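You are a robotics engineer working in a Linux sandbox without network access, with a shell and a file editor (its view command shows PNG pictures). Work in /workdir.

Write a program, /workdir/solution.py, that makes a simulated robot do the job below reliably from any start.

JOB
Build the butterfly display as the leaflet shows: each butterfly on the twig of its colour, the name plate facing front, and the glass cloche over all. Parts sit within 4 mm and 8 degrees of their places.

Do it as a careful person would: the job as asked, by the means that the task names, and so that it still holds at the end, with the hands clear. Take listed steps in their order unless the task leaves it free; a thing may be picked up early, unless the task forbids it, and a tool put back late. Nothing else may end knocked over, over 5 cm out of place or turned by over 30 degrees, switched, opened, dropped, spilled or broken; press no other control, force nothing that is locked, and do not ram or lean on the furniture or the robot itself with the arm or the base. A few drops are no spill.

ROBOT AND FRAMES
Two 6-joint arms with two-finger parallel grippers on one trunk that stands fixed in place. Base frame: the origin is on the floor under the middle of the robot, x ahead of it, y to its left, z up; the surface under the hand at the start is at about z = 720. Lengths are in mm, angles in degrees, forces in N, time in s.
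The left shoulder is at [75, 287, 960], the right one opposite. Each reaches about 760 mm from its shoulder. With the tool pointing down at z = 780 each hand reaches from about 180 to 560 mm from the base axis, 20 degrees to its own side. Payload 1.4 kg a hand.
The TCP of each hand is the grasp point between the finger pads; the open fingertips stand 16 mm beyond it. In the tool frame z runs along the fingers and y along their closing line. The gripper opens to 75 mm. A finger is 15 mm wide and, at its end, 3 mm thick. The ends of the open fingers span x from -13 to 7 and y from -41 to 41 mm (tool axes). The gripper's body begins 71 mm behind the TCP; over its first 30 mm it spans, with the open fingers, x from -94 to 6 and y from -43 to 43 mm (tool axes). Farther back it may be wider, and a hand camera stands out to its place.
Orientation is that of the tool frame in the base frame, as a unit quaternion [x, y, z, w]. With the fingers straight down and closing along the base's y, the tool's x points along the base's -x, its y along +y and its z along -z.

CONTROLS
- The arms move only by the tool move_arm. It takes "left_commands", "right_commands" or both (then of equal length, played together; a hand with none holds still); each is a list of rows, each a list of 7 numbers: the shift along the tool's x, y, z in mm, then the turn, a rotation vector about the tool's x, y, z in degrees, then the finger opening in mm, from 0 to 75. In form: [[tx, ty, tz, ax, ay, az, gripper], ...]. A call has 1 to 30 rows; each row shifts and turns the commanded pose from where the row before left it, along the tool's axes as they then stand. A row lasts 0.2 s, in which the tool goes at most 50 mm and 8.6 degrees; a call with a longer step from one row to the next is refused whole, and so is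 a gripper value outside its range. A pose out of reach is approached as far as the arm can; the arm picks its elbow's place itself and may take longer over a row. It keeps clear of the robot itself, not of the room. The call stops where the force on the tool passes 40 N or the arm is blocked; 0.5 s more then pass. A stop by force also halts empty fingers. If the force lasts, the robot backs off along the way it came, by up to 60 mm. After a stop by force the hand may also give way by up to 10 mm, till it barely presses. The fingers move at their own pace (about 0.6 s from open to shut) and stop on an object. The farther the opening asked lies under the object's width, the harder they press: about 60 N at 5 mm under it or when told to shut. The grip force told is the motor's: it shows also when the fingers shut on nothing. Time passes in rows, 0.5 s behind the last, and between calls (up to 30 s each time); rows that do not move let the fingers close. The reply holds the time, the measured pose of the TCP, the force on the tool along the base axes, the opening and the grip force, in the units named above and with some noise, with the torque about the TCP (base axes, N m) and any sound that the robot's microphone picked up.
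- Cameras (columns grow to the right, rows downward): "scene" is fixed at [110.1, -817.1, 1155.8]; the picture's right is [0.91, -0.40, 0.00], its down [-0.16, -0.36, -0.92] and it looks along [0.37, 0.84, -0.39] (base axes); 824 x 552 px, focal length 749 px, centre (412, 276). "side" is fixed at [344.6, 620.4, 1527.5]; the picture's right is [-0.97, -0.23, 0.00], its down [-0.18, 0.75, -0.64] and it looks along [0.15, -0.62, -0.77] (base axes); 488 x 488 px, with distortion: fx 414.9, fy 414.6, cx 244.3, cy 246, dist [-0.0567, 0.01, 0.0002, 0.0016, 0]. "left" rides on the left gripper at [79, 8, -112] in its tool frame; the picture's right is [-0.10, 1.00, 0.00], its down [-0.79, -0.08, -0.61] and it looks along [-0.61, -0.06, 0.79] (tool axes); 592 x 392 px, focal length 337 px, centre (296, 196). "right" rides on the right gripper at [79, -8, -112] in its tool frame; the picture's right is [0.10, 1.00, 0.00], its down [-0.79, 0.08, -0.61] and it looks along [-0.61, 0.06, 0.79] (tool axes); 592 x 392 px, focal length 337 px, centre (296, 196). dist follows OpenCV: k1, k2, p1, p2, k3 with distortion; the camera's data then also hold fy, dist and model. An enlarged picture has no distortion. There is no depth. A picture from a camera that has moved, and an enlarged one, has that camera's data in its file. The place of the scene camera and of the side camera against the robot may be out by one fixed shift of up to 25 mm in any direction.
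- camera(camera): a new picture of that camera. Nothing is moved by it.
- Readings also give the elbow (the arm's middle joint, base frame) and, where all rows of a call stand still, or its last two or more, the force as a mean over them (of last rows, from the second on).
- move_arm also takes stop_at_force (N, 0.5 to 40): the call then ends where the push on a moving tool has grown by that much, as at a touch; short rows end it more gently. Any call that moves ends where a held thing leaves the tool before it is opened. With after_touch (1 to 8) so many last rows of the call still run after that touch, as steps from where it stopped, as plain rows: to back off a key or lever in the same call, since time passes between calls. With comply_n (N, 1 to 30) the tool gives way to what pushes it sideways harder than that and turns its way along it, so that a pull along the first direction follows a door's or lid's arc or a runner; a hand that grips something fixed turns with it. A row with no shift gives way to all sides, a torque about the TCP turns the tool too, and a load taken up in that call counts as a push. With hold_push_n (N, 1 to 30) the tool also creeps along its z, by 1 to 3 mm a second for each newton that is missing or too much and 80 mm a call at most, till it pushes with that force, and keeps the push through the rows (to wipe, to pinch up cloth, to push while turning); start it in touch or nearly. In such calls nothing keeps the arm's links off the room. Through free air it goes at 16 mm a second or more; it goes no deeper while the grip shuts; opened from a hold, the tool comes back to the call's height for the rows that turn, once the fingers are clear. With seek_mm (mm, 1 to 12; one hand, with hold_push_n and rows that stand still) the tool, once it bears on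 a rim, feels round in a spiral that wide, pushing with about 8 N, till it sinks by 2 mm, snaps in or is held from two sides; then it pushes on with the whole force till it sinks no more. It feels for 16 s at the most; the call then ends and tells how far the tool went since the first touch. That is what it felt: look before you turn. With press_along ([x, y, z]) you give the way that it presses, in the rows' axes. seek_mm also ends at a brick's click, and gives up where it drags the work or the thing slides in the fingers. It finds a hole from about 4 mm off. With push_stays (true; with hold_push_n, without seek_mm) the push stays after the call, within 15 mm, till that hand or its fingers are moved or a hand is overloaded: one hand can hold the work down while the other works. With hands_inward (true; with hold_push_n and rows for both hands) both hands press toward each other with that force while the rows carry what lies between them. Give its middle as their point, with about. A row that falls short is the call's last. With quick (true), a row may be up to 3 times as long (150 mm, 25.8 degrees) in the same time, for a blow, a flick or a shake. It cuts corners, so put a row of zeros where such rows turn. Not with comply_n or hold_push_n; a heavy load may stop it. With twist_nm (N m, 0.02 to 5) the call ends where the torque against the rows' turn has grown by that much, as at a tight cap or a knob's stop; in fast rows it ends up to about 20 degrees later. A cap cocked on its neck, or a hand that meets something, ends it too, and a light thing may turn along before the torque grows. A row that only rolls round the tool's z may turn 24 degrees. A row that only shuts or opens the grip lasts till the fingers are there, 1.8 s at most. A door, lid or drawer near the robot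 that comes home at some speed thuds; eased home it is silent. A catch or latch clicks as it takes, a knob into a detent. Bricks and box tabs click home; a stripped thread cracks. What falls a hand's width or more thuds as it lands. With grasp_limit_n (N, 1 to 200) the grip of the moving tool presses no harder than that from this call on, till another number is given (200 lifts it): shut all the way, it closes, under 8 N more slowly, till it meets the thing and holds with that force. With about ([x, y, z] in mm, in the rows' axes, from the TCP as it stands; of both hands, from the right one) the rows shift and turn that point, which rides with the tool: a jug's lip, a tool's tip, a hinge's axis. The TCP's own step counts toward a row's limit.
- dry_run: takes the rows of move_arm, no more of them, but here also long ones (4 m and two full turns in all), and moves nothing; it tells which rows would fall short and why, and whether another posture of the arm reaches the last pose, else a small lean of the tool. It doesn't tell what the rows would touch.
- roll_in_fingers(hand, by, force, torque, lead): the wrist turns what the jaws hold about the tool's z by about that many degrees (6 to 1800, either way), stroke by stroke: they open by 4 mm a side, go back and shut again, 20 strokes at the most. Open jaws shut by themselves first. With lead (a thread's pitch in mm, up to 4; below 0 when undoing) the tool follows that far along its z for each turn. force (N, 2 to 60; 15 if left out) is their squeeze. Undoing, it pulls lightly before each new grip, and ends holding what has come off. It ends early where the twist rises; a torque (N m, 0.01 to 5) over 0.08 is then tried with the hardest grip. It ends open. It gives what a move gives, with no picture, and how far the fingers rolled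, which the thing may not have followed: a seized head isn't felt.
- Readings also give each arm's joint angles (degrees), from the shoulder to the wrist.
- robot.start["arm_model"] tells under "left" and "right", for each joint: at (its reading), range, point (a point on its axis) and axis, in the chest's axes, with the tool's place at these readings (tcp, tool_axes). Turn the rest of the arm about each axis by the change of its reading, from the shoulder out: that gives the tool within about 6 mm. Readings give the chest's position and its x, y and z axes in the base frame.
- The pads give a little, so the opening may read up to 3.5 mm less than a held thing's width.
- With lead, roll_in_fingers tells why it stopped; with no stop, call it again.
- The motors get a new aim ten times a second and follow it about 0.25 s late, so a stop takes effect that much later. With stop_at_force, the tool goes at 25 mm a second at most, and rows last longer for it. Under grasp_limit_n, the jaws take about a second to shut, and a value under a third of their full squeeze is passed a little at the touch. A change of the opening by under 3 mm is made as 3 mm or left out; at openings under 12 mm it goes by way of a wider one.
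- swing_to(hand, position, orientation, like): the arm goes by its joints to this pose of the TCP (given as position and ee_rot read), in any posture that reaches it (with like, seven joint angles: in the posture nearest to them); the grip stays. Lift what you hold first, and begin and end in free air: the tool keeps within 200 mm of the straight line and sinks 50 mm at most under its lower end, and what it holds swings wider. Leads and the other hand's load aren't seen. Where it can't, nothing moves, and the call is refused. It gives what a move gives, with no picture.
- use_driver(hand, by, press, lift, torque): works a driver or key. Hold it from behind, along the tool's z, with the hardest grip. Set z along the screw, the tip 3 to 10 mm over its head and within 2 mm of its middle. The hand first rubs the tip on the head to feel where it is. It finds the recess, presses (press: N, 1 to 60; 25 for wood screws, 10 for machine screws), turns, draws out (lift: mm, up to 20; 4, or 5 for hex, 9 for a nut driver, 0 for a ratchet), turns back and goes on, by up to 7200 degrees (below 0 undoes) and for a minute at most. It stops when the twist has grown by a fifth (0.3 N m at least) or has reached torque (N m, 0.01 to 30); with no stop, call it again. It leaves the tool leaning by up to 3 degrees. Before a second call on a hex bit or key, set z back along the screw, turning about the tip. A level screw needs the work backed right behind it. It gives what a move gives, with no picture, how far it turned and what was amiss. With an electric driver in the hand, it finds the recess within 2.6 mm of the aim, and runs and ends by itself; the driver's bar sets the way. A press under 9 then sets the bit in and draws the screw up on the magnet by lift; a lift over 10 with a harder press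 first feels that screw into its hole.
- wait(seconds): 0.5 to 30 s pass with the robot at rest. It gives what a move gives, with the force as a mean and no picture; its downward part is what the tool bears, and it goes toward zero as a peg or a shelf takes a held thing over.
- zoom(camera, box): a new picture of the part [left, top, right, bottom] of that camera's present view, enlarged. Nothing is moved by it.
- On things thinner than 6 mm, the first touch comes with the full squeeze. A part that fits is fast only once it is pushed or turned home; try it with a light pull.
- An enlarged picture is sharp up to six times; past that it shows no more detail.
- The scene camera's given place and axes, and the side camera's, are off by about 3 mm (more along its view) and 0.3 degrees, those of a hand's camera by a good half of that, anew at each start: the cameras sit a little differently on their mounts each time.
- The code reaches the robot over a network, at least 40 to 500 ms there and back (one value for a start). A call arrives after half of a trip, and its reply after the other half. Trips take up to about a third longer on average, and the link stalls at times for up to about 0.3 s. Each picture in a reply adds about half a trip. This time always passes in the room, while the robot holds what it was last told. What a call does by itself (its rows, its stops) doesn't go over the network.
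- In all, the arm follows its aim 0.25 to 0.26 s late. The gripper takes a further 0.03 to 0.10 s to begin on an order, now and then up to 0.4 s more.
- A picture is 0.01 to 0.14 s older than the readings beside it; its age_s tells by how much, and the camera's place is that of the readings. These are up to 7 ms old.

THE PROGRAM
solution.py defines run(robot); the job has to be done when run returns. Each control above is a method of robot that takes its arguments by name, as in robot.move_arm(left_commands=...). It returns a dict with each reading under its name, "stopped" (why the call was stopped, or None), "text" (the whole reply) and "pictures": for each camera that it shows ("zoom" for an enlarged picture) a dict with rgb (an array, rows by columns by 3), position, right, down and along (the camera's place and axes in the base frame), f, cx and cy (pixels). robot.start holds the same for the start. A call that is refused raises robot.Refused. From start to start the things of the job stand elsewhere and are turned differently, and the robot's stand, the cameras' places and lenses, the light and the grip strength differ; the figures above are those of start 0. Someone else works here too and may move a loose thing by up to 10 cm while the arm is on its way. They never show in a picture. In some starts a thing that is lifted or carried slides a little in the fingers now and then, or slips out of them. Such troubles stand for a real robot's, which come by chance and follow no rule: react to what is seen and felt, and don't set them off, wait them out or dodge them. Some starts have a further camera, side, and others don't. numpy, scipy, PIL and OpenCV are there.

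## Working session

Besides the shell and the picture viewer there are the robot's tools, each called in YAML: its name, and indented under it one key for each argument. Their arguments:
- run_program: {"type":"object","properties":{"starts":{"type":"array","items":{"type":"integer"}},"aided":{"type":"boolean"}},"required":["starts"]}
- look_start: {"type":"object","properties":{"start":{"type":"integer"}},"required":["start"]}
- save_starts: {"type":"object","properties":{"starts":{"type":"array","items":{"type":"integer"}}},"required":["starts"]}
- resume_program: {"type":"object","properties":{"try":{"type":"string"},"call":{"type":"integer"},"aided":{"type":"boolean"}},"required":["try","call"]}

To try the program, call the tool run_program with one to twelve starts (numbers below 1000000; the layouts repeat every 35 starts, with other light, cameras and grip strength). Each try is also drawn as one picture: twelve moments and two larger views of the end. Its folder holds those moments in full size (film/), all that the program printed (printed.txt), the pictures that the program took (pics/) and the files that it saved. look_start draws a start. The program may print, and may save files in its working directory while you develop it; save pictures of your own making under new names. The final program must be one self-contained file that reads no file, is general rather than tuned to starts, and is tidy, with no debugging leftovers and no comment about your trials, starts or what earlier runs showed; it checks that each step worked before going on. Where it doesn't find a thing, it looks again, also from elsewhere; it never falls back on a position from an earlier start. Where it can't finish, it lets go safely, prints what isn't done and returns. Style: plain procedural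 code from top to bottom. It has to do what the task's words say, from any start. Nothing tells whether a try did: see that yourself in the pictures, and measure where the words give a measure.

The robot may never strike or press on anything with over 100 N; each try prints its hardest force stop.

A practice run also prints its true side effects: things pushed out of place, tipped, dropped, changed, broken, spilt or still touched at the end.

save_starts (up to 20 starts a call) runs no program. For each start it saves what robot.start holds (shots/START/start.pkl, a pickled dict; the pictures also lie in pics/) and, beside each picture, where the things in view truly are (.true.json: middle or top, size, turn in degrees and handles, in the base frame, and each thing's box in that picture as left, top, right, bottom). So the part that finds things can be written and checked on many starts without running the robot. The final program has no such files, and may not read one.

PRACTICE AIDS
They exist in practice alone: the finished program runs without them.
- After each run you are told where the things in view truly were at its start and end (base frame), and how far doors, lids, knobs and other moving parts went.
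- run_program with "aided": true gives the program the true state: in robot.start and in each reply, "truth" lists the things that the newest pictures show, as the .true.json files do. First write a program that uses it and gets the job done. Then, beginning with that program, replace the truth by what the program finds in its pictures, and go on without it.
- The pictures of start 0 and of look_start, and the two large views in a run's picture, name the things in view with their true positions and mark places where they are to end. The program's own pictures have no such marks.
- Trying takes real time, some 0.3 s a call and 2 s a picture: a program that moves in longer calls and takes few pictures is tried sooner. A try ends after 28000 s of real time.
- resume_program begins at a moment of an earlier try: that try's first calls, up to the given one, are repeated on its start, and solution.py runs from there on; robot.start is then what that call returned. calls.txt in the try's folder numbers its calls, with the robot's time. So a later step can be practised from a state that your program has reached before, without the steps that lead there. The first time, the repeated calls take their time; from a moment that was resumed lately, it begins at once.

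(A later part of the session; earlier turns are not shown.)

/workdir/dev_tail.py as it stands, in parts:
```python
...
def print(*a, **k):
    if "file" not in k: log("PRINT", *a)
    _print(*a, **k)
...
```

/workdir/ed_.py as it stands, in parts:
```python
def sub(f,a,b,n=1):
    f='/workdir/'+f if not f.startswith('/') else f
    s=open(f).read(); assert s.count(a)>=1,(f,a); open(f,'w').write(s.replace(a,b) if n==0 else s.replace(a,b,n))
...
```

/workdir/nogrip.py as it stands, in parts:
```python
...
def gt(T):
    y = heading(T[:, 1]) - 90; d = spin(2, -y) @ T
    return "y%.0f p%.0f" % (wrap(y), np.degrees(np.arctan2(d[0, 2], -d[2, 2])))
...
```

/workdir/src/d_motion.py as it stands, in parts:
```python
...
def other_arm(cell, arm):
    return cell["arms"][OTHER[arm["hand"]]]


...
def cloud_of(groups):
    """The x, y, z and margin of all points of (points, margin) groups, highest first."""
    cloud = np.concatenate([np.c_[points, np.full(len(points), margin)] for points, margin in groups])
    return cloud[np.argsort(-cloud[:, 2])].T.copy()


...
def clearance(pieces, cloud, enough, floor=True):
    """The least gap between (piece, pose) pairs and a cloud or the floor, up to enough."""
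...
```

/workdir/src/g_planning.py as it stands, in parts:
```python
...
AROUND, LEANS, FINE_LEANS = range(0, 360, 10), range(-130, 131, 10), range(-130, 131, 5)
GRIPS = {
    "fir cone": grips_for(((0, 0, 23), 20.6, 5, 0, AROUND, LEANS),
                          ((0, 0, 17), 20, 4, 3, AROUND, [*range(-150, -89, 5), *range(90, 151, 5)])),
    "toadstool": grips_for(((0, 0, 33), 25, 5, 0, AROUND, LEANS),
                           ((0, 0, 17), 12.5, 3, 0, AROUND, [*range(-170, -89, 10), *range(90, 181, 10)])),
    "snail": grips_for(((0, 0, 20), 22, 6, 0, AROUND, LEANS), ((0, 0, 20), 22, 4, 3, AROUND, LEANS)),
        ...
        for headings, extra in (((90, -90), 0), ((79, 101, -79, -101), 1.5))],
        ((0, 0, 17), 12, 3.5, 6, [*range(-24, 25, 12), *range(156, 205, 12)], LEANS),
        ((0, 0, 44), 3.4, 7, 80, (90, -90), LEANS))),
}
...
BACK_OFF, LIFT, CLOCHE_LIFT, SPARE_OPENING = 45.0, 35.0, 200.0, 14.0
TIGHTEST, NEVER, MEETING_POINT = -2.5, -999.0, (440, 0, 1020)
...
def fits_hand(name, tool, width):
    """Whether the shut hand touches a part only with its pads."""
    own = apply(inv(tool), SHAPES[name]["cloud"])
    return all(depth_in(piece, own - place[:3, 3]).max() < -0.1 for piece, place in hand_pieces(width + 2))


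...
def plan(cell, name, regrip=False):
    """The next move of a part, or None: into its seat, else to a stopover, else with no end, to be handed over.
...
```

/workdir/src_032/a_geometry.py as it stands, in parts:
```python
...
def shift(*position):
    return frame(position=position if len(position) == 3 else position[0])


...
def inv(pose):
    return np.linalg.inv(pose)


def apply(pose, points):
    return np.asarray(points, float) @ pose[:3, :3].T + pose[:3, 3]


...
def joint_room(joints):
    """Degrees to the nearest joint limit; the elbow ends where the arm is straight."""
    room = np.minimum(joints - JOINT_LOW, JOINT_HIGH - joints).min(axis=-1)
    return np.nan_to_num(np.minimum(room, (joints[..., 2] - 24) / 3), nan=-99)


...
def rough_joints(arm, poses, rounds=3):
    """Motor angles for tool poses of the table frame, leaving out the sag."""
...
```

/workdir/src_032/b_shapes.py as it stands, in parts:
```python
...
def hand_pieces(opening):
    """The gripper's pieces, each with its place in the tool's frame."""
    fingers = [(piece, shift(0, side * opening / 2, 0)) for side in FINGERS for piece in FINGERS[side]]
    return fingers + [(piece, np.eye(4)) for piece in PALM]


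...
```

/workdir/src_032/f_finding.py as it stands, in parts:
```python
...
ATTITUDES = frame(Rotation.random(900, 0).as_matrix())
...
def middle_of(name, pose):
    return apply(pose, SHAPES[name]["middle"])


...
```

```bash
cd /workdir && sed -n 20,160p src/h_handling.py
```

```text
    if name and arm["width"] < arm["gripped"] - 5:
        slid = shift(0, 0, -30 if name in BUTTERFLIES else -10) @ held_pose(arm)
        arm.update(held=inv(tool_of(arm)) @ slid, gripped=arm["width"])


def back_off(cell, arm):
    """Opens the fingers a little and draws the hand back along them."""
    set_fingers(cell, arm, min(max(arm["width"], arm["gripped"]) + SPARE_OPENING - 2, OPEN))
    tool = tool_of(arm)
    for back, speed in ((14, 0.15), (BACK_OFF, 0.4)):
        nudge(cell, arm, tool @ shift(0, 0, -back), speed=speed)


def lift(cell, arm, height):
    """Raises the held part straight up, slowly at first."""
    start, done = arm["joints"], 0
    while done < height:
        done = min(done + (40 if done else 16), height)
        drive(cell, arm, arm["aim"] + raised(arm, start, done) - arm["joints"], 0.3 if done > 16 else 0.15)
        check_hold(cell, arm)


def glance(cell, arm, name, pose):
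    """A part's pose as one picture by the hand before it shows it; a rough outline does not tell its distance."""
    (point, radius), doubt = focus_of(name, pose, 8), (2.5, 0.1) if name == "cloche" else (2, 0.5)
    picture = photograph(cell, arm, point, radius)
    if len(outline(picture, name, pose, standing_pieces(cell, [name]))[0]) < 20:
        return pose
    seen, rating = match(cell, [picture], name, pose, doubt)
    if rating < 0.45:
        for step in ring(4.5, 0, sides=8) @ picture["pose"][:3, :3].T:
            other, other_rating = match(cell, [picture], name, shift(step) @ pose, doubt)
            if other_rating - 0.1 > rating:
                seen, rating = other, other_rating - 0.1
    if rating < 0.3:
        raise Trouble("it is no longer where it was")
    view = unit(point - picture["pose"][:3, 3]) * (name in ("snail", "fir cone"))
    return shift(view * (view @ (point - middle_of(name, seen)))) @ seen


def take(cell, name, move):
    """Grips a part as planned, unless the last looks on the way show it seated."""
    arm, pose = cell["arms"][move["hand"]], cell["poses"][name]
    grip = move["aim"] @ move["tool"]
    arm.update(opening=min(move["width"] + SPARE_OPENING, OPEN), gripped=move["width"])
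    travel(cell, arm, motor_joints(arm, pose @ grip @ shift(0, 0, -BACK_OFF)))
    for back in (BACK_OFF, 20):
        settle(cell, arm, pose @ grip @ shift(0, 0, -back), 2.5)
        pose = glance(cell, arm, name, pose)
    cell["poses"][name] = pose
    if is_seated(cell, name):
        return nudge(cell, arm, pose @ grip @ shift(0, 0, -BACK_OFF))
    settle(cell, arm, pose @ grip @ shift(0, 0, -7), 1.5, 2)
    settle(cell, arm, pose @ grip, 1.0)
    held = inv(tool_of(arm)) @ pose @ move["aim"]
    set_fingers(cell, arm, 0.0, grasp_limit_n=FULL_GRIP if name == "cloche" else GENTLE_GRIP)
    if not max(move["width"] - 4.5, EMPTY) < arm["width"] < move["width"] + 4:
        back_off(cell, arm)
        raise Trouble("the fingers did not shut on it")
    if name in BUTTERFLIES:
        set_fingers(cell, arm, 0.0, grasp_limit_n=FULL_GRIP)
    arm.update(holds=name, held=held, drift=np.zeros(3), watched=np.zeros(3), gripped=arm["width"],
               load=CLOCHE_MASS * (name == "cloche"))
    cell["poses"].pop(name)


def hand_over(cell, giver):
    """Passes the held part to the other hand."""
    name, (pose, move) = giver["holds"], plan_hand_over(cell, giver)
    travel(cell, giver, motor_joints(giver, pose @ inv(giver["held"])))
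    settle(cell, giver, pose @ inv(giver["held"]), 3, 1)
    check_hold(cell, giver)
    cell["poses"][name] = held_pose(giver)
    try:
        take(cell, name, move)
    finally:
        cell["poses"].pop(name, None)
    giver["holds"] = None
    back_off(cell, giver)
    stand_back(cell, giver)


def watch(cell, arm, points, distances):
    """Brings the other hand's camera to a new side from which it sees these points.

    It looks along the fingers' closing line if it can, as their own camera looks across that.
    """
    watcher, middle = other_arm(cell, arm), points.mean(axis=0)
    joints, eyes = viewpoints(watcher, middle, distances, (0, 12, 24, 34, 44, 54))
    blockers = standing_pieces(cell) + arm_pieces(arm, arm["joints"], arm["width"])
    blockers += placed_pieces(arm["holds"], held_pose(arm))
    blind, views = np.mean([hidden(point, eyes, blockers) for point in points], axis=0), unit(eyes - middle)
    if arm["holds"] == "cloche":
        slant = 60 * (unit(views[:, :2]) @ unit(arm["watched"][:2])) ** 2 + 60 * np.abs(views[:, 2] - 0.6)
    else:
        slant = 9 / (0.15 + (views @ tool_of(arm)[:3, 1]) ** 2) + 10 * views[:, 2]
        slant += 15 * (views @ arm["watched"] > 0.96)
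    costs = (70 * blind + slant + norm(eyes - middle) / 25 + np.abs(joints - watcher["joints"]).max(axis=1) / 15
             + RANDOM.uniform(0, 3, len(eyes)))
    if not go_to_best(cell, watcher, joints, costs, 35) and arm["holds"] == "cloche":
        raise Trouble("the other hand finds no place to watch from")
    arm["watched"] = unit((tool_of(watcher) @ watcher["camera"])[:3, 3] - middle)


def watch_rim(cell, arm):
    watch(cell, arm, apply(held_pose(arm), ring(82, 0, sides=12)) * (1, 1, 0.7), (340, 400, 460))


def pictures_of(cell, arm, seat):
    """Pictures of the held part and its seat: by its own hand's camera, then by the other's."""
    name, pose, watcher = arm["holds"], held_pose(arm), other_arm(cell, arm)
    if name != "cloche":
        point = (middle_of(name, pose) + seat[:3, 3]) / 2
        return [photograph(cell, each, point, SHAPES[name]["radius"] + 25) for each in (arm, watcher)]
    point, radius = (pose[:3, 3] + seat[:3, 3]) / 2, 90 + 0.35 * (pose[2, 3] - seat[2, 3])
    pictures = [photograph(cell, arm, *focus_of(name, pose, 8)), photograph(cell, watcher, point, radius)]
    watch_rim(cell, arm)
    return pictures + [photograph(cell, watcher, point, radius)]


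def shares_found(fit):
    """For each picture of a fit, the share of the outline that was found; little outline counts as mostly found."""
    return (fit["found"] + 7) / (fit["sought"] + 10)


def fit_held(cell, pictures, name, start):
    """Fits a held part near a pose; the farther off a fit lies, the better its outline has to match."""
    doubt = np.array(HELD_DOUBTS.get(name, (2, 2, 2, 4, 4, 4)))
    blockers, top = standing_pieces(cell), apply(start, 1.4 * SHAPES[name]["middle"])
    view = unit(top - pictures[0]["pose"][:3, 3])

    def merit(fit):
        change = inv(start) @ fit["pose"]
        return (fit["support"] + shares_found(fit).mean()) / 2 - 0.015 * np.sqrt(norm(change[:3, 3]) + tilt_of(change))

    def best_from(poses):
        return max((fit_edges(pictures, name, pose, doubt, blockers, slack=TIGHT) for pose in poses), key=merit)

    rocks = np.zeros((1, 6)) if name == "cloche" else np.r_[np.zeros((1, 6)), 4 * np.eye(6)[3:5], -4 * np.eye(6)[3:5]]
    best = best_from([*moved(start, rocks, top), search(pictures, name, [start], doubt, blockers)[0]])
    for widening in (2, 3, 4):
```

```bash
cd /workdir && cat src/d_motion.py src/e_looking.py
```

```text
# ------------------------------------------------------------------ motion

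REST = np.array([0.0, -8.0, 78.0, 70.0, 0.0, 0.0])
# about how many mm the hand goes for each degree of a joint
LEVERS = (8, 7, 6, 4, 3, 2)
OPEN, ARMS_APART, BLOCKED = 75.0, 30.0, 12.0


def reading_of(reply, hand):
    return frame(Rotation.from_quat(reply[hand + "_ee_rot"]).as_matrix(), reply[hand + "_position"])


def camera_of(shot):
    return frame(np.array([shot["right"], shot["down"], shot["along"]]).T, shot["position"])


def new_arm(start, hand):
    reading, shot = reading_of(start, hand), start["pictures"][hand]
    lens = inv(reading) @ camera_of(shot)
    return dict(hand=hand, command=reading, joints=joints_for(hand, reading), play=0.0,
                offsets=np.zeros(6), lead=np.zeros(2), mount=shift(0, 0, -MOSS_HEIGHT), lens=lens, camera=lens,
                f=shot["f"], centre=np.array([shot["cx"], shot["cy"]]), balance=np.ones(3),
                size=np.array(shot["rgb"].shape[1::-1]), opening=OPEN, width=start[hand + "_width"],
                holds=None, held=None, drift=np.zeros(3), gripped=0.0, load=0.0,
                friction=np.zeros(6), aim=joints_for(hand, reading), watched=np.zeros(3))


def other_arm(cell, arm):
    return cell["arms"][OTHER[arm["hand"]]]


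def holder_of(cell, name):
    return next((arm for arm in cell["arms"].values() if arm["holds"] == name), None)


def tool_of(arm):
    return true_tool(arm, arm["joints"])


def held_pose(arm):
    return tool_of(arm) @ arm["held"]


def command_for(arm, joints):
    """The pose to command so that the motors come to these angles against friction and load."""
    return links(arm["hand"], joints + arm["friction"] - give(arm, joints))[-1]


def set_aim(arm, joints):
    """Notes the angles that the motors are sent to, and to which side friction then holds them back."""
    friction = arm["friction"] + FRICTION_RATE * (joints - arm["aim"])
    arm.update(aim=joints, friction=np.clip(friction, -FRICTION_LAG, FRICTION_LAG))


def forget_lag(arm, share):
    """Takes a share of the arm's lag for an error in the record of what it was told."""
    arm["aim"] = arm["aim"] + share * (arm["joints"] - arm["aim"])
    arm["command"] = command_for(arm, arm["aim"])


def send(cell, arm, poses, speed=1.0, **options):
    """Commands a run of poses in the robot's frame; tells whether the call was stopped."""
    rows = []
    for pose in poses:
        step = inv(arm["command"]) @ pose
        count = int(max(norm(step[:3, 3]) / 48, norm(turn_of(step)) / 8.3) / speed) + 1
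        for index in range(count):
            row = inv(between(np.eye(4), step, index / count)) @ between(np.eye(4), step, (index + 1) / count)
            rows.append([*map(float, row[:3, 3]), *map(float, turn_of(row)), float(arm["opening"])])
        arm["command"] = pose
    fell_short = False
    for first in range(0, len(rows), 30):
        reply = cell["robot"].move_arm(**{arm["hand"] + "_commands": rows[first:first + 30]}, **options)
        for hand, each in cell["arms"].items():
            joints = joints_for(hand, reading_of(reply, hand))
            play = np.clip(each["play"] + each["joints"][0] - joints[0], -FIRST_JOINT_PLAY, FIRST_JOINT_PLAY)
            each.update(joints=joints, play=play, width=reply[hand + "_width"])
        fell_short = fell_short or "out of reach" in reply["text"]
        if reply["stopped"]:
            break
    lag = inv(command_for(arm, arm["joints"])) @ arm["command"]
    if reply["stopped"]:
        arm.update(command=reading_of(reply, arm["hand"]), aim=arm["joints"], friction=np.zeros(6))
    elif fell_short and (norm(lag[:3, 3]) > 10 or norm(turn_of(lag)) > 2):
        forget_lag(arm, 1.0)
    return bool(reply["stopped"])


def set_fingers(cell, arm, opening, **options):
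    arm["opening"] = opening
    send(cell, arm, [arm["command"]] * 2, **options)


def drive(cell, arm, joints, speed):
    """Sends the motors straight to these angles, or as near as they can go, and lets the arm come to rest."""
    if np.isnan(joints).any():
        raise Trouble("a pose is out of the %s arm's reach" % arm["hand"])
    set_aim(arm, np.clip(joints, JOINT_LOW, JOINT_HIGH))
    send(cell, arm, [command_for(arm, arm["aim"])] * 3, speed)


def lag_of(arm):
    """How far the tool stays behind its aim; a load hides that."""
    return norm((true_tool(arm, arm["aim"]) - tool_of(arm))[:3, 3]) * (not arm["load"])


def nudge(cell, arm, pose, share=1.0, speed=0.3):
    """Moves straight by a share of the way from where the tool is to a pose."""
    drive(cell, arm, arm["aim"] + share * (motor_joints(arm, pose) - arm["joints"]), speed)


def miss_of(arm, pose):
    """The way that the tool, or the foot of a part that it holds, has to go to a pose, and the angle."""
    tool, foot = tool_of(arm), arm["held"][:3, 3] if arm["holds"] else np.zeros(3)
    return apply(pose, foot) - apply(tool, foot), norm(turn_of(inv(tool) @ pose))


def approach(cell, arm, pose, share=1.0, speed=0.17):
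    """Nudges the tool toward a pose; a turn too small for the wrist to make is left out."""
    way, angle = miss_of(arm, pose)
    nudge(cell, arm, pose if angle > 0.8 else shift(way) @ tool_of(arm), share, speed)


def settle(cell, arm, pose, within=0.8, tries=5):
    """Nudges the tool until the readings put it at a pose; it goes back if something holds it up."""
    start = arm["aim"]
    for index in range(tries):
        way, angle = miss_of(arm, pose)
        if norm(way) < within and angle < within + 0.5:
            break
        approach(cell, arm, pose, 1.0 if index == 0 else 0.8)
        if lag_of(arm) > BLOCKED:
            drive(cell, arm, start, 0.3)
            raise Trouble("the %s hand met something" % arm["hand"])


def sheet(corner, across, up, spacing=14):
    """Points over a parallelogram."""
    u, v = (np.linspace(0, 1, int(norm(np.array(side)) / spacing) + 2) for side in (across, up))
    return (np.array(corner) + u[:, None, None] * np.array(across) + v[:, None] * np.array(up)).reshape(-1, 3)


BODY = np.concatenate([sheet((160, -485, 825), (0, 970, 0), (0, 0, 70)),
                       sheet((100, -485, 895), (0, 970, 0), (60, 0, 0))]
                      + [ring(radius, height, at, 16) for height in (930, 960, 990, 1020)
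                         for radius, at in ((70, (0, 0)), (45, SHOULDER["left"]), (45, SHOULDER["right"]))])
LEAFLET, LEAFLET_FOOT = sheet((0, -200, TABLE), (0, 800, 0), (120, 0, 280), 20), 172.0


def cloud_of(groups):
    """The x, y, z and margin of all points of (points, margin) groups, highest first."""
    cloud = np.concatenate([np.c_[points, np.full(len(points), margin)] for points, margin in groups])
    return cloud[np.argsort(-cloud[:, 2])].T.copy()


def obstacles(cell, arm, without=(), other_at=None, shove=0):
    """A cloud of points on all that this arm must not touch.

    The leaflet stands behind the tray and all parts. The other arm counts as standing at the
    joint angles other_at, if they are given. Loose parts may be pushed aside by shove mm.
    """
    things = {name: apply(pose, SHAPES[name]["cloud"]) for name, pose in cell["poses"].items()}
    foot = max([LEAFLET_FOOT] + [min(points[:, 0].max(), 250) for points in things.values()])
    groups = [(apply(arm["mount"], BODY), 12), (LEAFLET + (foot, 0, 0), 8 * (foot == LEAFLET_FOOT))]
    margins = {"cloche": 4, **{name: -shove for name in KEY_COLOURS if name not in cell["done"]}}
    groups += [(points, margins.get(name, 0)) for name, points in things.items() if name not in without]
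    if "cloche" not in things and not holder_of(cell, "cloche"):
        groups.append((sheet((-60, 180, 178), (230, 0, 0), (0, 340, 0)), 4))
    if other_at is not None:
        groups += [(apply(pose, piece["skin"][:, :3]), ARMS_APART)
                   for piece, pose in carried_pieces(other_arm(cell, arm), other_at)]
    return cloud_of(groups)


def carried_pieces(arm, joints):
    pieces = arm_pieces(arm, joints, max(arm["width"], arm["opening"]))
    if arm["holds"]:
        pieces.append((SHAPES[arm["holds"]]["hull"], true_tool(arm, joints) @ arm["held"]))
    return pieces


def floor_under(points):
    on_tray = (np.abs(points[..., 0] + 16) < 152) & (np.abs(points[..., 1] - 3) < 439)
    return np.where(on_tray, TRAY - 0.5, TABLE)


def clearance(pieces, cloud, enough, floor=True):
    """The least gap between (piece, pose) pairs and a cloud or the floor, up to enough."""
    least = enough
    for piece, pose in pieces:
        corners = apply(pose, piece["corners"])
        low, high = corners.min(axis=0) - enough - ARMS_APART, corners.max(axis=0) + enough + ARMS_APART
        if floor:
            least = min(least, (corners[:, 2] - floor_under(corners)).min())
        near = cloud[:, np.searchsorted(-cloud[2], -high[2]):np.searchsorted(-cloud[2], -low[2])]
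        near = near[:, (near[0] > low[0]) & (near[0] < high[0]) & (near[1] > low[1]) & (near[1] < high[1])]
        if near.size:
            local = (near[:3].T - pose[:3, 3]) @ pose[:3, :3]
            least = min(least, -(depth_in(piece, local) + near[3]).max())
    return least


def leg(start, end, spacing):
    """Joint angles from start to end, so that no part of the hand moves farther between two."""
    return np.linspace(start, end, int(np.abs(end - start) @ LEVERS / spacing) + 2)


def raised(arm, joints, height):
    """Joint angles that have the tool straight above where these have it, or else as high by the shoulder."""
    straight = motor_joints(arm, shift(0, 0, height) @ true_tool(arm, joints))
    return straight if joint_room(straight) > -2 else joints + height * np.array([0, -0.13, 0, 0.04, 0, 0])


def route(arm, goal, cloud):
    """Corners of a clear way in joint angles, or None.

    Ways grow from both ends, first upward and then at random, until two of them can be joined.
    """
    ends = [arm["joints"], goal]
    gaps = [clearance(carried_pieces(arm, joints), cloud, 14) - 1 for joints in ends]

    def is_clear(begin, end):
        for joints in RANDOM.permutation(leg(begin, end, 14)):
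            ramps = [gap + 0.02 * (np.abs(joints - near) @ LEVERS) for gap, near in zip(gaps, ends)]
            if clearance(carried_pieces(arm, joints), cloud, 14) < min(13, *ramps):
                return False
        return True

    if is_clear(*ends):
        return ends
    ways = [[[joints]] for joints in ends]
    for index, side in itertools.product(range(1, 120), (1, 0)):
        way = ways[side][RANDOM.integers(len(ways[side])) if index > 5 else 0]
        detour = way[-1] + RANDOM.uniform() * ((REST - way[-1]) / 2 + 18 * RANDOM.normal(size=6))
        corner = np.clip(detour if index > 5 else raised(arm, way[-1], 42 * index), JOINT_LOW + 1, JOINT_HIGH - 1)
        if is_clear(way[-1], corner):
            ways[side].append(way + [corner])
            for other in ways[1 - side][:6] + ways[1 - side][6:][-3:]:
                if is_clear(corner, other[-1]):
                    return (way + [corner] + other[::-1])[::1 - 2 * side]
    return None


def stand_back(cell, arm):
    """Takes an empty hand to its resting place, if there is a way."""
    if not arm["holds"] and np.abs(arm["joints"] - REST).max() > 5:
        corners = route(arm, REST, obstacles(cell, arm, other_at=other_arm(cell, arm)["joints"]))
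        if corners is not None:
            follow(cell, arm, corners)


def try_travel(cell, arm, goal):
    """Takes the arm to these joint angles, if there is a way; the other arm makes room."""
    if joint_room(goal) < -2:
        return False
    other = other_arm(cell, arm)
    cloud = obstacles(cell, arm, other_at=other["joints"])
    crowded = clearance(carried_pieces(arm, goal), cloud[:, cloud[3] == ARMS_APART], 30, False) < 30
    corners = None if crowded and not other["holds"] else route(arm, goal, cloud)
    if corners is None and not other["holds"]:
        stand_back(cell, other)
        corners = route(arm, goal, obstacles(cell, arm, other_at=other["joints"]))
    if corners is not None:
        follow(cell, arm, corners)
    return corners is not None


def travel(cell, arm, goal):
    if not try_travel(cell, arm, goal):
        raise Trouble("there is no clear way for the %s arm" % arm["hand"])


def follow(cell, arm, corners):
    """Goes through the corners of a way; a lag that is left at its end is taken out of the command."""
    poses, speed = [], 0.5 if arm["load"] else 0.95
    for begin, end in zip(corners, corners[1:]):
        fine = links(arm["hand"], np.linspace(begin, end, 40))[-1]
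        steps = inv(fine[:-1]) @ fine[1:]
        rows = np.cumsum(np.r_[0, np.maximum(norm(steps[:, :3, 3]) / 48, norm(turn_of(steps)) / 8.3)]) / speed
        count = int(rows[-1] * 1.03) + 1
        marks = np.r_[0.4, np.arange(1, count + 1) - 0.4, count, count] / count
        shares = np.interp(np.sort(marks) * rows[-1], rows, np.linspace(0, 1, 40))
        set_aim(arm, end)
        poses += list(command_for(arm, begin + shares[:, None] * (end - begin)))
    if send(cell, arm, poses[:-1]):
        raise Trouble("the %s arm was stopped on its way" % arm["hand"])
    if lag_of(arm) > 1.5 * BLOCKED:
        drive(cell, arm, leg(arm["joints"], corners[-2], 60)[1], 0.3)
        forget_lag(arm, lag_of(arm) > BLOCKED)
        raise Trouble("the %s arm met something" % arm["hand"])
    if lag_of(arm) > 0.5 * BLOCKED:
        forget_lag(arm, 0.5)


# ----------------------------------------------------------------- looking

def photograph(cell, arm, point, radius):
    """A picture by this hand's camera, enlarged to a ball round a point."""
    local = apply(inv(tool_of(arm) @ arm["camera"]), point)
    half = np.clip(radius * arm["f"] / max(local[2], 1) / arm["size"][1], 1 / 12, 0.5) * arm["size"]
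    middle = np.clip(arm["centre"] + arm["f"] * local[:2] / max(local[2], 1), half, arm["size"] - half)
    reply = cell["robot"].zoom(camera=arm["hand"], box=[*map(float, middle - half), *map(float, middle + half)])
    shot = reply["pictures"]["zoom"]
    joints = joints_for(arm["hand"], camera_of(shot) @ inv(arm["lens"]))
    fingers = [(piece, inv(arm["camera"]) @ place) for piece, place in hand_pieces(arm["width"])[:8]]
    other = other_arm(cell, arm)
    picture = picture_from(shot, true_tool(arm, joints) @ arm["camera"], point, arm["balance"], fingers,
                           arm_pieces(other, other["joints"], other["width"]))
    return dict(picture, joints=joints, play=arm["play"])


def standing_pieces(cell, without=()):
    """The pieces of all things at rest that can hide something."""
    return [piece for name, pose in cell["poses"].items() if name not in without
            for piece in placed_pieces(name, pose)]


def viewpoints(arm, point, distances, pitches):
    """Reachable joint angles that show a point beyond the fingertips, with the camera's places."""
    yaw, pitch, distance = (grid.ravel() for grid in
                            np.meshgrid(np.arange(-120, 121, 12.0), pitches, distances))
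    tools = pointing(yaw, pitch)
    cameras = tools @ arm["camera"]
    eyes = point - distance[:, None] * (cameras[:, :3, :3] @ unit(np.array([0, -0.3, 1])))
    tools[:, :3, 3] = eyes - cameras[:, :3, 3]
    joints = rough_joints(arm, tools)
    reachable = joint_room(joints) > 4
    return joints[reachable], eyes[reachable]


def go_to_best(cell, arm, joints, costs, gap=25):
    """Travels to the cheapest of these postures that is clear; tells whether there was one.

    The hand rather keeps well away from the glass, which may have been moved.
    """
    other = other_arm(cell, arm)
    if "cloche" in cell["poses"]:
        tools = inv(cell["poses"]["cloche"]) @ true_tool(arm, joints)
        corners = HAND_CORNERS @ np.swapaxes(tools[:, :3, :3], 1, 2) + tools[:, None, :3, 3]
        inside_by = np.minimum(190 - norm(corners[..., :2]), 225 - corners[..., 2]).max(axis=1)
        costs = costs + np.interp(inside_by, (0, 10, 100), (0, 10, 30))
    cloud = obstacles(cell, arm, other_at=other["joints"] if other["holds"] else REST)
    clear = (goal for goal in joints[np.argsort(costs)] if clearance(carried_pieces(arm, goal), cloud, gap) >= gap)
    return any(try_travel(cell, arm, goal) for goal in itertools.islice(clear, 8))


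def look_at(cell, arm, point, radius, count, distances, side=np.zeros(3)):
    """Pictures of a ball round a point, from directions that differ well and lie toward a side."""
    pictures, other = [], other_arm(cell, arm)
    if norm(tool_of(other)[:2, 3] - point[:2]) < 300:
        stand_back(cell, other)
    joints, eyes = viewpoints(arm, point, distances, (-8, 4, 14, 24, 34))
    blind = hidden(point, eyes, [(piece, pose) for piece, pose in standing_pieces(cell)
                                 if depth_in(piece, apply(inv(pose), [point]))[0] < -3])
    for _ in range(count):
        costs = (np.abs(joints - arm["joints"]).max(axis=1) / 8 + norm(eyes - point) / 12 + 25 * blind
                 - 70 * np.minimum(unit(eyes - point) @ side, 0.6))
        for picture in pictures:
            apart = np.degrees(np.arccos(np.clip(unit(eyes - point) @ unit(picture["pose"][:3, 3] - point), -1, 1)))
            costs += np.maximum(40 - apart, 0) ** 2 / 20
        if not go_to_best(cell, arm, joints, costs):
            raise Trouble("the %s hand finds no place to look from" % arm["hand"])
        pictures.append(photograph(cell, arm, point, radius))
    return pictures


def blobs(picture, colour, least):
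    """Rays to the patches of a colour, largest first, with their areas in square radians."""
    mask = (colour_map(picture, colour, 1) > 127).astype(np.uint8)
    _, _, stats, middles = cv2.connectedComponentsWithStats(mask)
    areas = stats[1:, cv2.CC_STAT_AREA] / picture["f"] ** 2
    order = [index for index in np.argsort(-areas) if areas[index] > least]
    return rays(picture, middles[1:][order]), areas[order]


def sight_base(picture, guess, doubt):
    """The base's pose in one picture, with the weights of its six values; None if unsure."""
    for _ in range(3):
        pose = search([picture], "base", [guess], doubt, [])[0]
        turns = fit_edges([picture], "base", pose, (20, 10), reaches=(5, 4, 3, 2))["pose"] @ spin(2, np.arange(0, 360, 1.5))
        pose = turns[colour_scores([picture], [SPOTS["base"]], turns, 2).argmax()]
        fit = fit_edges([picture], "base", pose, (20, 10), reaches=(4, 3, 2.5, 1.5, 1, 0.7), slack=(0.4, 0.04))
        if fit["support"] > 0.72:
            return fit["pose"], np.linalg.cholesky(inv(inv(fit["information"])[:6, :6])).T
    return None


def find_base(cell):
    """Looks over the table for the moss and makes the base's frame the table frame."""
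    for point, hand in itertools.product(((490, -50, 0), (430, 100, 0), (520, -200, 0)), HANDS[::-1]):
        arm, point = cell["arms"][hand], np.array(point, float)
        joints, eyes = viewpoints(arm, point, (360, 390), (4, 16))
        travel(cell, arm, joints[np.abs(joints - REST).max(axis=1).argmin()])
        picture = photograph(cell, arm, point, 190)
        eye = picture["pose"][:3, 3]
        for ray in blobs(picture, "moss", 0.01)[0][:3]:
            middle = eye - ray * eye[2] / ray[2]
            sighting = sight_base(photograph(cell, arm, middle, 100), shift(middle), (12, 2))
            if sighting:
                base = shift(sighting[0][:2, 3].tolist() + [0]) @ spin(2, heading(sighting[0][:, 0]))
                for each in cell["arms"].values():
                    each["mount"] = inv(base) @ each["mount"]
                cell["poses"].update(base=np.eye(4), tray=np.eye(4))
                return
        travel(cell, arm, REST)
    raise Trouble("the base was not found")


def fit_arm(arm, start, sightings, pictures):
    """Fits an arm's mounting, joint offsets, camera and lead to sightings of the base and of its fingertips."""
    shoulder, middle, tips = shift(SHOULDER[arm["hand"]]), SHAPES["base"]["middle"], SHAPES["fingertips"]["middle"]
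    joints, play, seen, weights = map(np.array, zip(*sightings))
    views = [dict(picture, pose=arm["lens"], fingers=[], other_arm=[]) for picture in pictures]
    fingers = fit_edges(views, "fingertips", np.eye(4), (4, 0.01), reaches=FAR + (0.6, 0.6), slack=(0.05, 0.01))
    tips_seen = apply(inv(arm["lens"]) @ fingers["pose"], tips)
    tip_weights = (fingers["support"] > 0.4) / np.array([0.3, 0.3, 0.7])
    doubts = np.r_[np.repeat([25, 2, 1.5, 2.5, 1.5, 0.2], 3), 4, 4]

    def tuned(values):
        return dict(mount=start @ shoulder @ twist(values[:6]) @ inv(shoulder), offsets=values[6:12],
                    camera=arm["lens"] @ twist(values[12:18]), lead=values[18:] + values[9:11] * (4.2, -1.5))

    def residuals(values):
        trial = dict(arm, play=play, **tuned(values))
        bases = true_tool(trial, joints) @ trial["camera"] @ seen
        errors = np.c_[bases[:, :3, :3] @ middle + bases[:, :3, 3] - middle, turn_of(bases)]
        return np.r_[(weights @ errors[..., None]).ravel(), values / doubts,
                     (apply(inv(trial["camera"]), tips) - tips_seen) * tip_weights]

    arm.update(tuned(least_squares(residuals, np.zeros(20), 7, 2.5)))


def calibrate(cell, arm):
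    """Learns an arm's errors and its camera's colour cast from pictures of the base in ten postures.

    Tells whether the base stayed in sight.
    """
    start, sightings, pictures, greens, misses = arm["mount"], [], [], [], 0
    while len(sightings) < 10:
        if misses > 3 or len(pictures) > 20:
            return False
        early = len(sightings) < 2
        joints, eyes = viewpoints(arm, np.zeros(3), (330, 400) if early else (250, 320, 400), (-8, 4, 16, 28, 38))
        tips = true_tool(arm, joints)[:, 2, 3]
        costs = np.abs(joints - arm["joints"]).max(axis=1) / 8 + 1000 * (tips < (150 if early else 100))
        if pictures:
            costs -= np.min([norm((joints - each["joints"]) * (2, 1, 1, 1, 1, 0.5)) for each in pictures], axis=0)
        any(go_to_best(cell, arm, joints, costs, gap) for gap in ((50, 35, 25) if early else (25,)))
        picture = photograph(cell, arm, np.zeros(3), 130 if early else 95)
        sighting = sight_base(picture, np.eye(4), (15, 2) if len(sightings) < 3 else (5, 1))
        pictures.append(picture)
        misses = 0 if sighting else misses + 1
        if sighting:
            sightings.append((picture["joints"], picture["play"], inv(picture["pose"]) @ sighting[0], sighting[1]))
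            fit_arm(arm, start, sightings, pictures)
            moss = project(picture, apply(sighting[0], ring(55, 0)))
            greens.append(np.exp(np.median(sample(picture["log"], moss[None])[0], axis=0)) - DIMMEST)
    arm["balance"] = arm["balance"] * MOSS_RGB / np.median(greens, axis=0)
    stand_back(cell, arm)
    return True
```

```bash
cd /workdir && cat nogrip.py dev_extra_drop.py dev_extra_std.py; cat build.py
```

```text
exec(open('/workdir/devlib.py').read())
import re
cases=[]
for s in (44,51,52,54,55,58):
    seen=set()
    for l in open(f'/workdir/runs/032_start{s}/log.txt'):
        m=re.match(r'\[(\d+) .*PRINT (.*): no grip',l)
        if m and os.path.exists(f'/workdir/runs/032_start{s}/cp{int(m[1]):04d}.pkl'):
            cell=pickle.load(open(f'/workdir/runs/032_start{s}/cp{int(m[1]):04d}.pkl','rb')); key=(m[2],*(middle_of(m[2],cell['poses'][m[2]])[:2]/30).round())
            if key not in seen: seen.add(key); cases.append((s,int(m[1]),m[2],cell))
def gt(T):
    y = heading(T[:, 1]) - 90; d = spin(2, -y) @ T
    return "y%.0f p%.0f" % (wrap(y), np.degrees(np.arctan2(d[0, 2], -d[2, 2])))
if __name__=='__main__':
  for s,n,name,cell in cases:
    cell['tries'][name]=1
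    now=cell['poses'][name]; h=height_over_floor(name,now); now=shift(0,0,max(-h,0))@now; G=GRIPS[name]; cloud=obstacles(cell,cell['arms']['left'],[name])
    M=reach_merits(cell,name,now,G['tools']); ok=[(a,g) for a,g in zip(*np.nonzero(M>NEVER/2)) if fits_hand(name,G['tools'][g],G['widths'][g])]
    gaps=np.array([gap_at(cell['arms'][HANDS[a]],now@G['tools'][g],G['widths'][g],cloud) for a,g in ok])
    t=time.time(); mv=plan(cell,name)
    print(s,n,name,middle_of(name,now).round(),'h %.1f'%h,'z',now[:3,2].round(2),'x_z %.2f'%now[2,0],'reach',(M>NEVER/2).sum(),'fit',len(ok),'gap',(gaps>TIGHTEST).sum(),'max %.1f'%gaps.max(initial=-99),mv and (round(mv['merit']),mv['hand'],gt(mv['tool']),mv['end'] is not None and show(mv['end']).round()),'%.0fs'%(time.time()-t))
    for tries in range(5,13):
        if mv: break
        cell['tries'][name]=tries; mv=plan(cell,name); print('   tries',tries,mv and round(mv['merit']))
    cell['tries'][name]=1
    for k in range(3):
      if mv is None or mv['end'] is None:
        if mv: arm=cell['arms'][mv['hand']]; arm.update(holds=name,held=inv(mv['tool']),width=mv['width']); cell['poses'].pop(name)
        t=time.time(); pose,mv=plan_hand_over(cell,arm); arm['holds']=None; old=arm; arm=cell['arms'][mv['hand']]; arm.update(holds=name,held=inv(mv['tool']),width=mv['width'],joints=motor_joints(arm,pose@mv['tool']))
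        print('   handover',mv['hand'],mv['width'],gt(mv['tool']),motor_joints(old,pose@inv(old['held'])).round(),arm['joints'].round(),'%.0fs'%(time.time()-t),end=' ')
        mv=plan(cell,name); print(mv and (round(mv['merit']),mv['final']))
def print(*a, **k): log("PRINT", *a)
_install2 = install
def install(cell, name):
    if _D["calls"] > 1700 or cell["tries"][name] > 7 or name == "cloche": log("ABORT"); _print("abort at", name); raise SystemExit
    return _install2(cell, name)
_send2 = send
_DR = dict(plan={}, count={}, rng=None)
def send(cell, arm, poses, *a, **k):
    name = arm["holds"]
    if _DR["rng"] is None: _DR["rng"] = np.random.default_rng(int(abs(arm["command"][:3, 3].sum()) * 10))
    if name and name != "cloche":
        if name not in _DR["plan"]: _DR["plan"][name] = _DR["rng"].choice([0, 1, 2, 3, 4], p=DROP_P)
        _DR["count"][name] = n = _DR["count"].get(name, 0) + 1
        if n == _DR["plan"][name]:
            _send2(cell, arm, poses[:max(len(poses) // 2, 1)] if n == 3 else poses, *a, **k)
            arm["aim"] = joints_for(arm["hand"], arm["command"])
            log("DROP", name, "phase", n, held_pose(arm)[:3, 3].round())
            for opening in (arm["width"] + 12, 0.0):
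                arm["opening"] = opening; _send2(cell, arm, [arm["command"]] * 3)
            return True
    return _send2(cell, arm, poses, *a, **k)
DROP_P = [0.65, 0.14, 0.14, 0.07, 0.0]
def print(*a, **k): log("PRINT", *a)
_install2 = install
def install(cell, name):
    if _D["calls"] > 1400 or cell["tries"][name] > 5: log("ABORT"); _print("abort at", name); raise SystemExit
    return _install2(cell, name)
# build.py [final] [resume RUN START CALL]
import glob,sys,base64
s=''.join(open(f).read() for f in sorted(glob.glob('/workdir/src/*.py')))
if 'final' not in sys.argv:
    extra=open('/workdir/dev_extra.py').read()
    if 'resume' in sys.argv:
        r,st,c=map(int,sys.argv[sys.argv.index('resume')+1:][:3])
        f=glob.glob(f'/workdir/runs/{r:03d}_start{st}*/cp{c:04d}.pkl')[0]
        extra+=f'\nimport base64\ndef prepare(cell):\n    cell.update(_pk.loads(base64.b64decode({base64.b64encode(open(f,"rb").read())!r}))); _D["calls"]={c}; _D["cell"]=cell\n    for a in cell["arms"].values(): a.setdefault("gripped",0); a.setdefault("lead",np.zeros(2)); a.setdefault("drift",np.zeros(3)); a.setdefault("aim",joints_for(a["hand"],a["command"])); a.setdefault("friction",np.zeros(6)); a.setdefault("watched",np.zeros(3))\n'
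        extra+='def new_arm(*a): return None\n'
        extra+=f'_review = review\ndef review(cell):\n    if _D["calls"] > {c}: _review(cell)\n'
    s+=open('/workdir/dev_tail.py').read().replace('exec(open("/workdir/dev_extra.py").read())',extra)
open('/workdir/solution.py','w').write(s); print(len(s.split('\n')),'lines')
```

```bash
cd /workdir && export OMP_NUM_THREADS=1 && python3 build.py && cat > t.py <<'EOF'
exec(open('/workdir/nogrip.py').read().split("if __name__")[0])
for s,n,name,cell in cases:
    if 'butter' not in name: continue
    cell['tries'][name]=1
    mv=plan(cell,name)
    now=cell['poses'][name]
    print(s,n,name,middle_of(name,now).round(),now[:3,2].round(2),now[:3,0].round(2),mv and (mv['hand'],gt(mv['tool']),mv['width'],mv['end'] is None,round(mv['merit'])))
    if not mv or mv['end'] is not None: continue
    giver=cell['arms'][mv['hand']]; giver.update(holds=name,held=inv(mv['tool']),width=mv['width']); cell['poses'].pop(name)
    taker=other_arm(cell,giver)
    tools, widths, costs = (GRIPS[name][key] for key in ("tools", "widths", "costs"))
    given, poses = inv(giver["held"]), shift(apply(giver["mount"], MEETING_POINT)) @ ATTITUDES
    hand = cloud_of([(apply(given @ place, piece["skin"][:, :3]), 0) for piece, place in hand_pieces(giver["width"] + SPARE_OPENING)])
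    out=[]
    for tool,width in zip(tools,widths):
        pieces = [(piece, tool @ place) for piece, place in hand_pieces(width + SPARE_OPENING)]
        c=clearance(pieces, hand, 20, False)
        if c>3:
            stages = [(arm, poses @ grip @ shift(0, 0, -back)) for arm, grip in ((giver, given), (taker, tool)) for back in (0, BACK_OFF)]
            r0=np.min([joint_room(rough_joints(arm, stage)) for arm, stage in stages], 0)
            rooms = np.min([joint_room(rough_joints(arm, stage)) - 60 * stage[:, 2, 2].clip(0) for arm, stage in stages], 0)
            print('   ',gt(tool),width,'c %.1f'%c,fits_hand(name,tool,width),r0.max().round(),rooms.max().round())
    break
EOF
timeout 500 python3 t.py
```

```text
2464 lines
51 943 orange butterfly [ -60. -241.  -36.] [ 0.1  -0.99 -0.13] [-0.06  0.13 -0.99] ('right', 'y0 p100', np.float64(12.0), True, -84)
    y90 p-20 3.4 c 3.1 True 2.0 -3.0
    y90 p-10 3.4 c 4.4 True 0.0 -3.0
    y90 p0 3.4 c 5.3 True 8.0 8.0
    y90 p10 3.4 c 5.8 True 13.0 13.0
    y90 p20 3.4 c 5.8 True 8.0 8.0
    y90 p30 3.4 c 6.0 True 14.0 10.0
    y90 p40 3.4 c 7.1 True 14.0 10.0
    y90 p50 3.4 c 7.6 True 14.0 13.0
    y90 p60 3.4 c 5.8 True 14.0 13.0
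    y-90 p-20 3.4 c 3.1 True 29.0 29.0
    y-90 p-10 3.4 c 4.4 True 30.0 30.0
    y-90 p0 3.4 c 5.3 True 31.0 31.0
    y-90 p10 3.4 c 5.8 True 31.0 31.0
    y-90 p20 3.4 c 5.8 True 30.0 30.0
    y-90 p30 3.4 c 6.0 True 27.0 27.0
    y-90 p40 3.4 c 7.1 True 29.0 28.0
    y-90 p50 3.4 c 7.6 True 30.0 28.0
    y-90 p60 3.4 c 5.8 True 30.0 28.0
```

```bash
cd /workdir && export OMP_NUM_THREADS=1 && cat ed_.py && python3 - <<'EOF'
exec(open('/workdir/ed_.py').read())
sub(G,"""        ((0, 0, 17), 12, 3.5, 6, [*range(-24, 25, 12), *range(156, 205, 12)], LEANS),
        ((0, 0, 44), 3.4, 7, 80, (90, -90), LEANS))),""","""        ((0, 0, 1), 4, 3.5, 6, AROUND, [*range(-150, -89, 10), *range(90, 151, 10)]))),""")
EOF
python3 build.py && timeout 560 python3 nogrip.py
```

```text
def sub(f,a,b,n=1):
    f='/workdir/'+f if not f.startswith('/') else f
    s=open(f).read(); assert s.count(a)>=1,(f,a); open(f,'w').write(s.replace(a,b) if n==0 else s.replace(a,b,n))
A,B,C,D,E_,F,G,H,Z=['src/'+x+'.py' for x in 'a_geometry b_shapes c_vision d_motion e_looking f_finding g_planning h_handling z_main'.split()]
def func(f,name,text):
    import re
    f='/workdir/'+f; s=open(f).read(); a=s.index('def '+name+'('); m=re.search(r'\n\n\n(?=\S)',s[a:]); b=a+m.start() if m else len(s.rstrip('\n'))
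    open(f,'w').write(s[:a]+text.strip('\n')+s[b:])
2463 lines
44 122 fir cone [-20. 177. -25.] h 0.5 z [ 0.39 -0.92  0.01] x_z -0.97 reach 345 fit 345 gap 0 max -2.5 None 3s
   tries 5 None
   tries 6 -98
51 943 orange butterfly [ -60. -241.  -31.] h -4.7 z [ 0.1  -0.99 -0.13] x_z -0.99 reach 88 fit 72 gap 18 max 3.3 (-64, 'right', 'y-180 p-90', False) 1s
   handover left 12.0 y-101 p0 [ 24.   9. 110.  11.  24.  84.] [-35.  -6. 134. -29.  -7. -20.] 1s None
   handover right 4.0 y140 p-90 [-43.  -4. 139. -39.  22. -53.] [ 20.  19. 105.   2.  46.  71.] 2s None
   handover left 12.0 y-90 p-5 [ 19.  16. 108.   1.  46.  71.] [-42.  -5. 140. -37.  16. -64.] 1s None
51 953 green butterfly [   3. -273.  -28.] h -2.9 z [-0.26 -0.95  0.18] x_z -0.85 reach 56 fit 48 gap 0 max -2.7 None 0s
   tries 5 None
   tries 6 -237
   handover left 12.0 y-90 p5 [ 23.  13. 101.  24.  29.  85.] [-32.  -4. 136. -37. -16.  -9.] 1s None
   handover right 4.0 y-110 p-90 [-56.   4. 127. -30.  38.  48.] [ 18.  25. 105. -11.  58.  78.] 2s None
   handover left 12.0 y90 p-5 [ 49.  15. 142. -66. -45. 100.] [-15.  26. 108. -19. -72. -82.] 1s None
52 382 white butterfly [  53. -116.  -14.] h -1.8 z [ 0.1  -0.62  0.78] x_z -0.36 reach 30 fit 30 gap 0 max -2.6 None 0s
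   tries 5 None
   tries 6 -126
54 524 white butterfly [ -57. -206.  -31.] h -2.0 z [-0.16  0.98 -0.11] x_z -0.99 reach 76 fit 61 gap 15 max 4.0 (-59, 'right', 'y-180 p-90', False) 0s
   handover left 12.0 y-90 p-10 [ 27.   7. 113.   9.  20.  93.] [-28.  -6. 127. -11. -22. -28.] 1s None
   handover right 4.0 y-180 p-90 [-25.  -1. 122. -10. -24. -27.] [ 25.  12. 106.  11.  22.  92.] 2s None
   handover left 12.0 y-90 p-10 [ 27.   7. 113.   9.  20.  93.] [-28.  -5. 127. -11. -22. -28.] 1s None
54 787 green butterfly [ -59. -106.   33.] h 61.1 z [-0.3  -0.93 -0.2 ] x_z 0.96 reach 179 fit 169 gap 80 max 6.0 (-53, 'right', 'y0 p-90', False) 0s
   handover left 12.0 y90 p-30 [ 26.   6. 127. -22.  23.  83.] [-32.  -6. 122.  -2. -14. -14.] 1s (-40, True)
55 753 green butterfly [  99. -121.  -32.] h -2.9 z [ 0.41 -0.9  -0.14] x_z -0.99 reach 63 fit 52 gap 4 max 4.3 (-68, 'right', 'y-180 p-90', False) 0s
   handover left 12.0 y-90 p0 [ 23.   9. 109.  13.  28.  83.] [-32.  -5. 134. -26. -10. -34.] 1s None
   handover right 4.0 y-20 p-90 [-51.   5. 101.  31.  16.  98.] [16. 35. 75. 56. 62. 71.] 2s None
   handover left 12.0 y-79 p0 [21. 22. 82. 44. 37. 57.] [-56.   8. 138. -47.  32.  99.] 1s None
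55 1025 white butterfly [ 76. 107.  -5.] h 9.1 z [ 0.54 -0.69 -0.47] x_z 0.70 reach 381 fit 371 gap 81 max 6.0 (-47, 'right', 'y79 p-120', False) 1sTraceback (most recent call last):
  File "/workdir/nogrip.py", line 29, in <module>
    t=time.time(); pose,mv=plan_hand_over(cell,arm); arm['holds']=None; old=arm; arm=cell['arms'][mv['hand']]; arm.update(holds=name,held=inv(mv['tool']),width=mv['width'],joints=motor_joints(arm,pose@mv['tool']))
                           ~~~~~~~~~~~~~~^^^^^^^^^^
  File "/workdir/src/g_planning.py", line 255, in plan_hand_over
    raise Trouble("the other hand cannot take it")
Trouble: the other hand cannot take it
```

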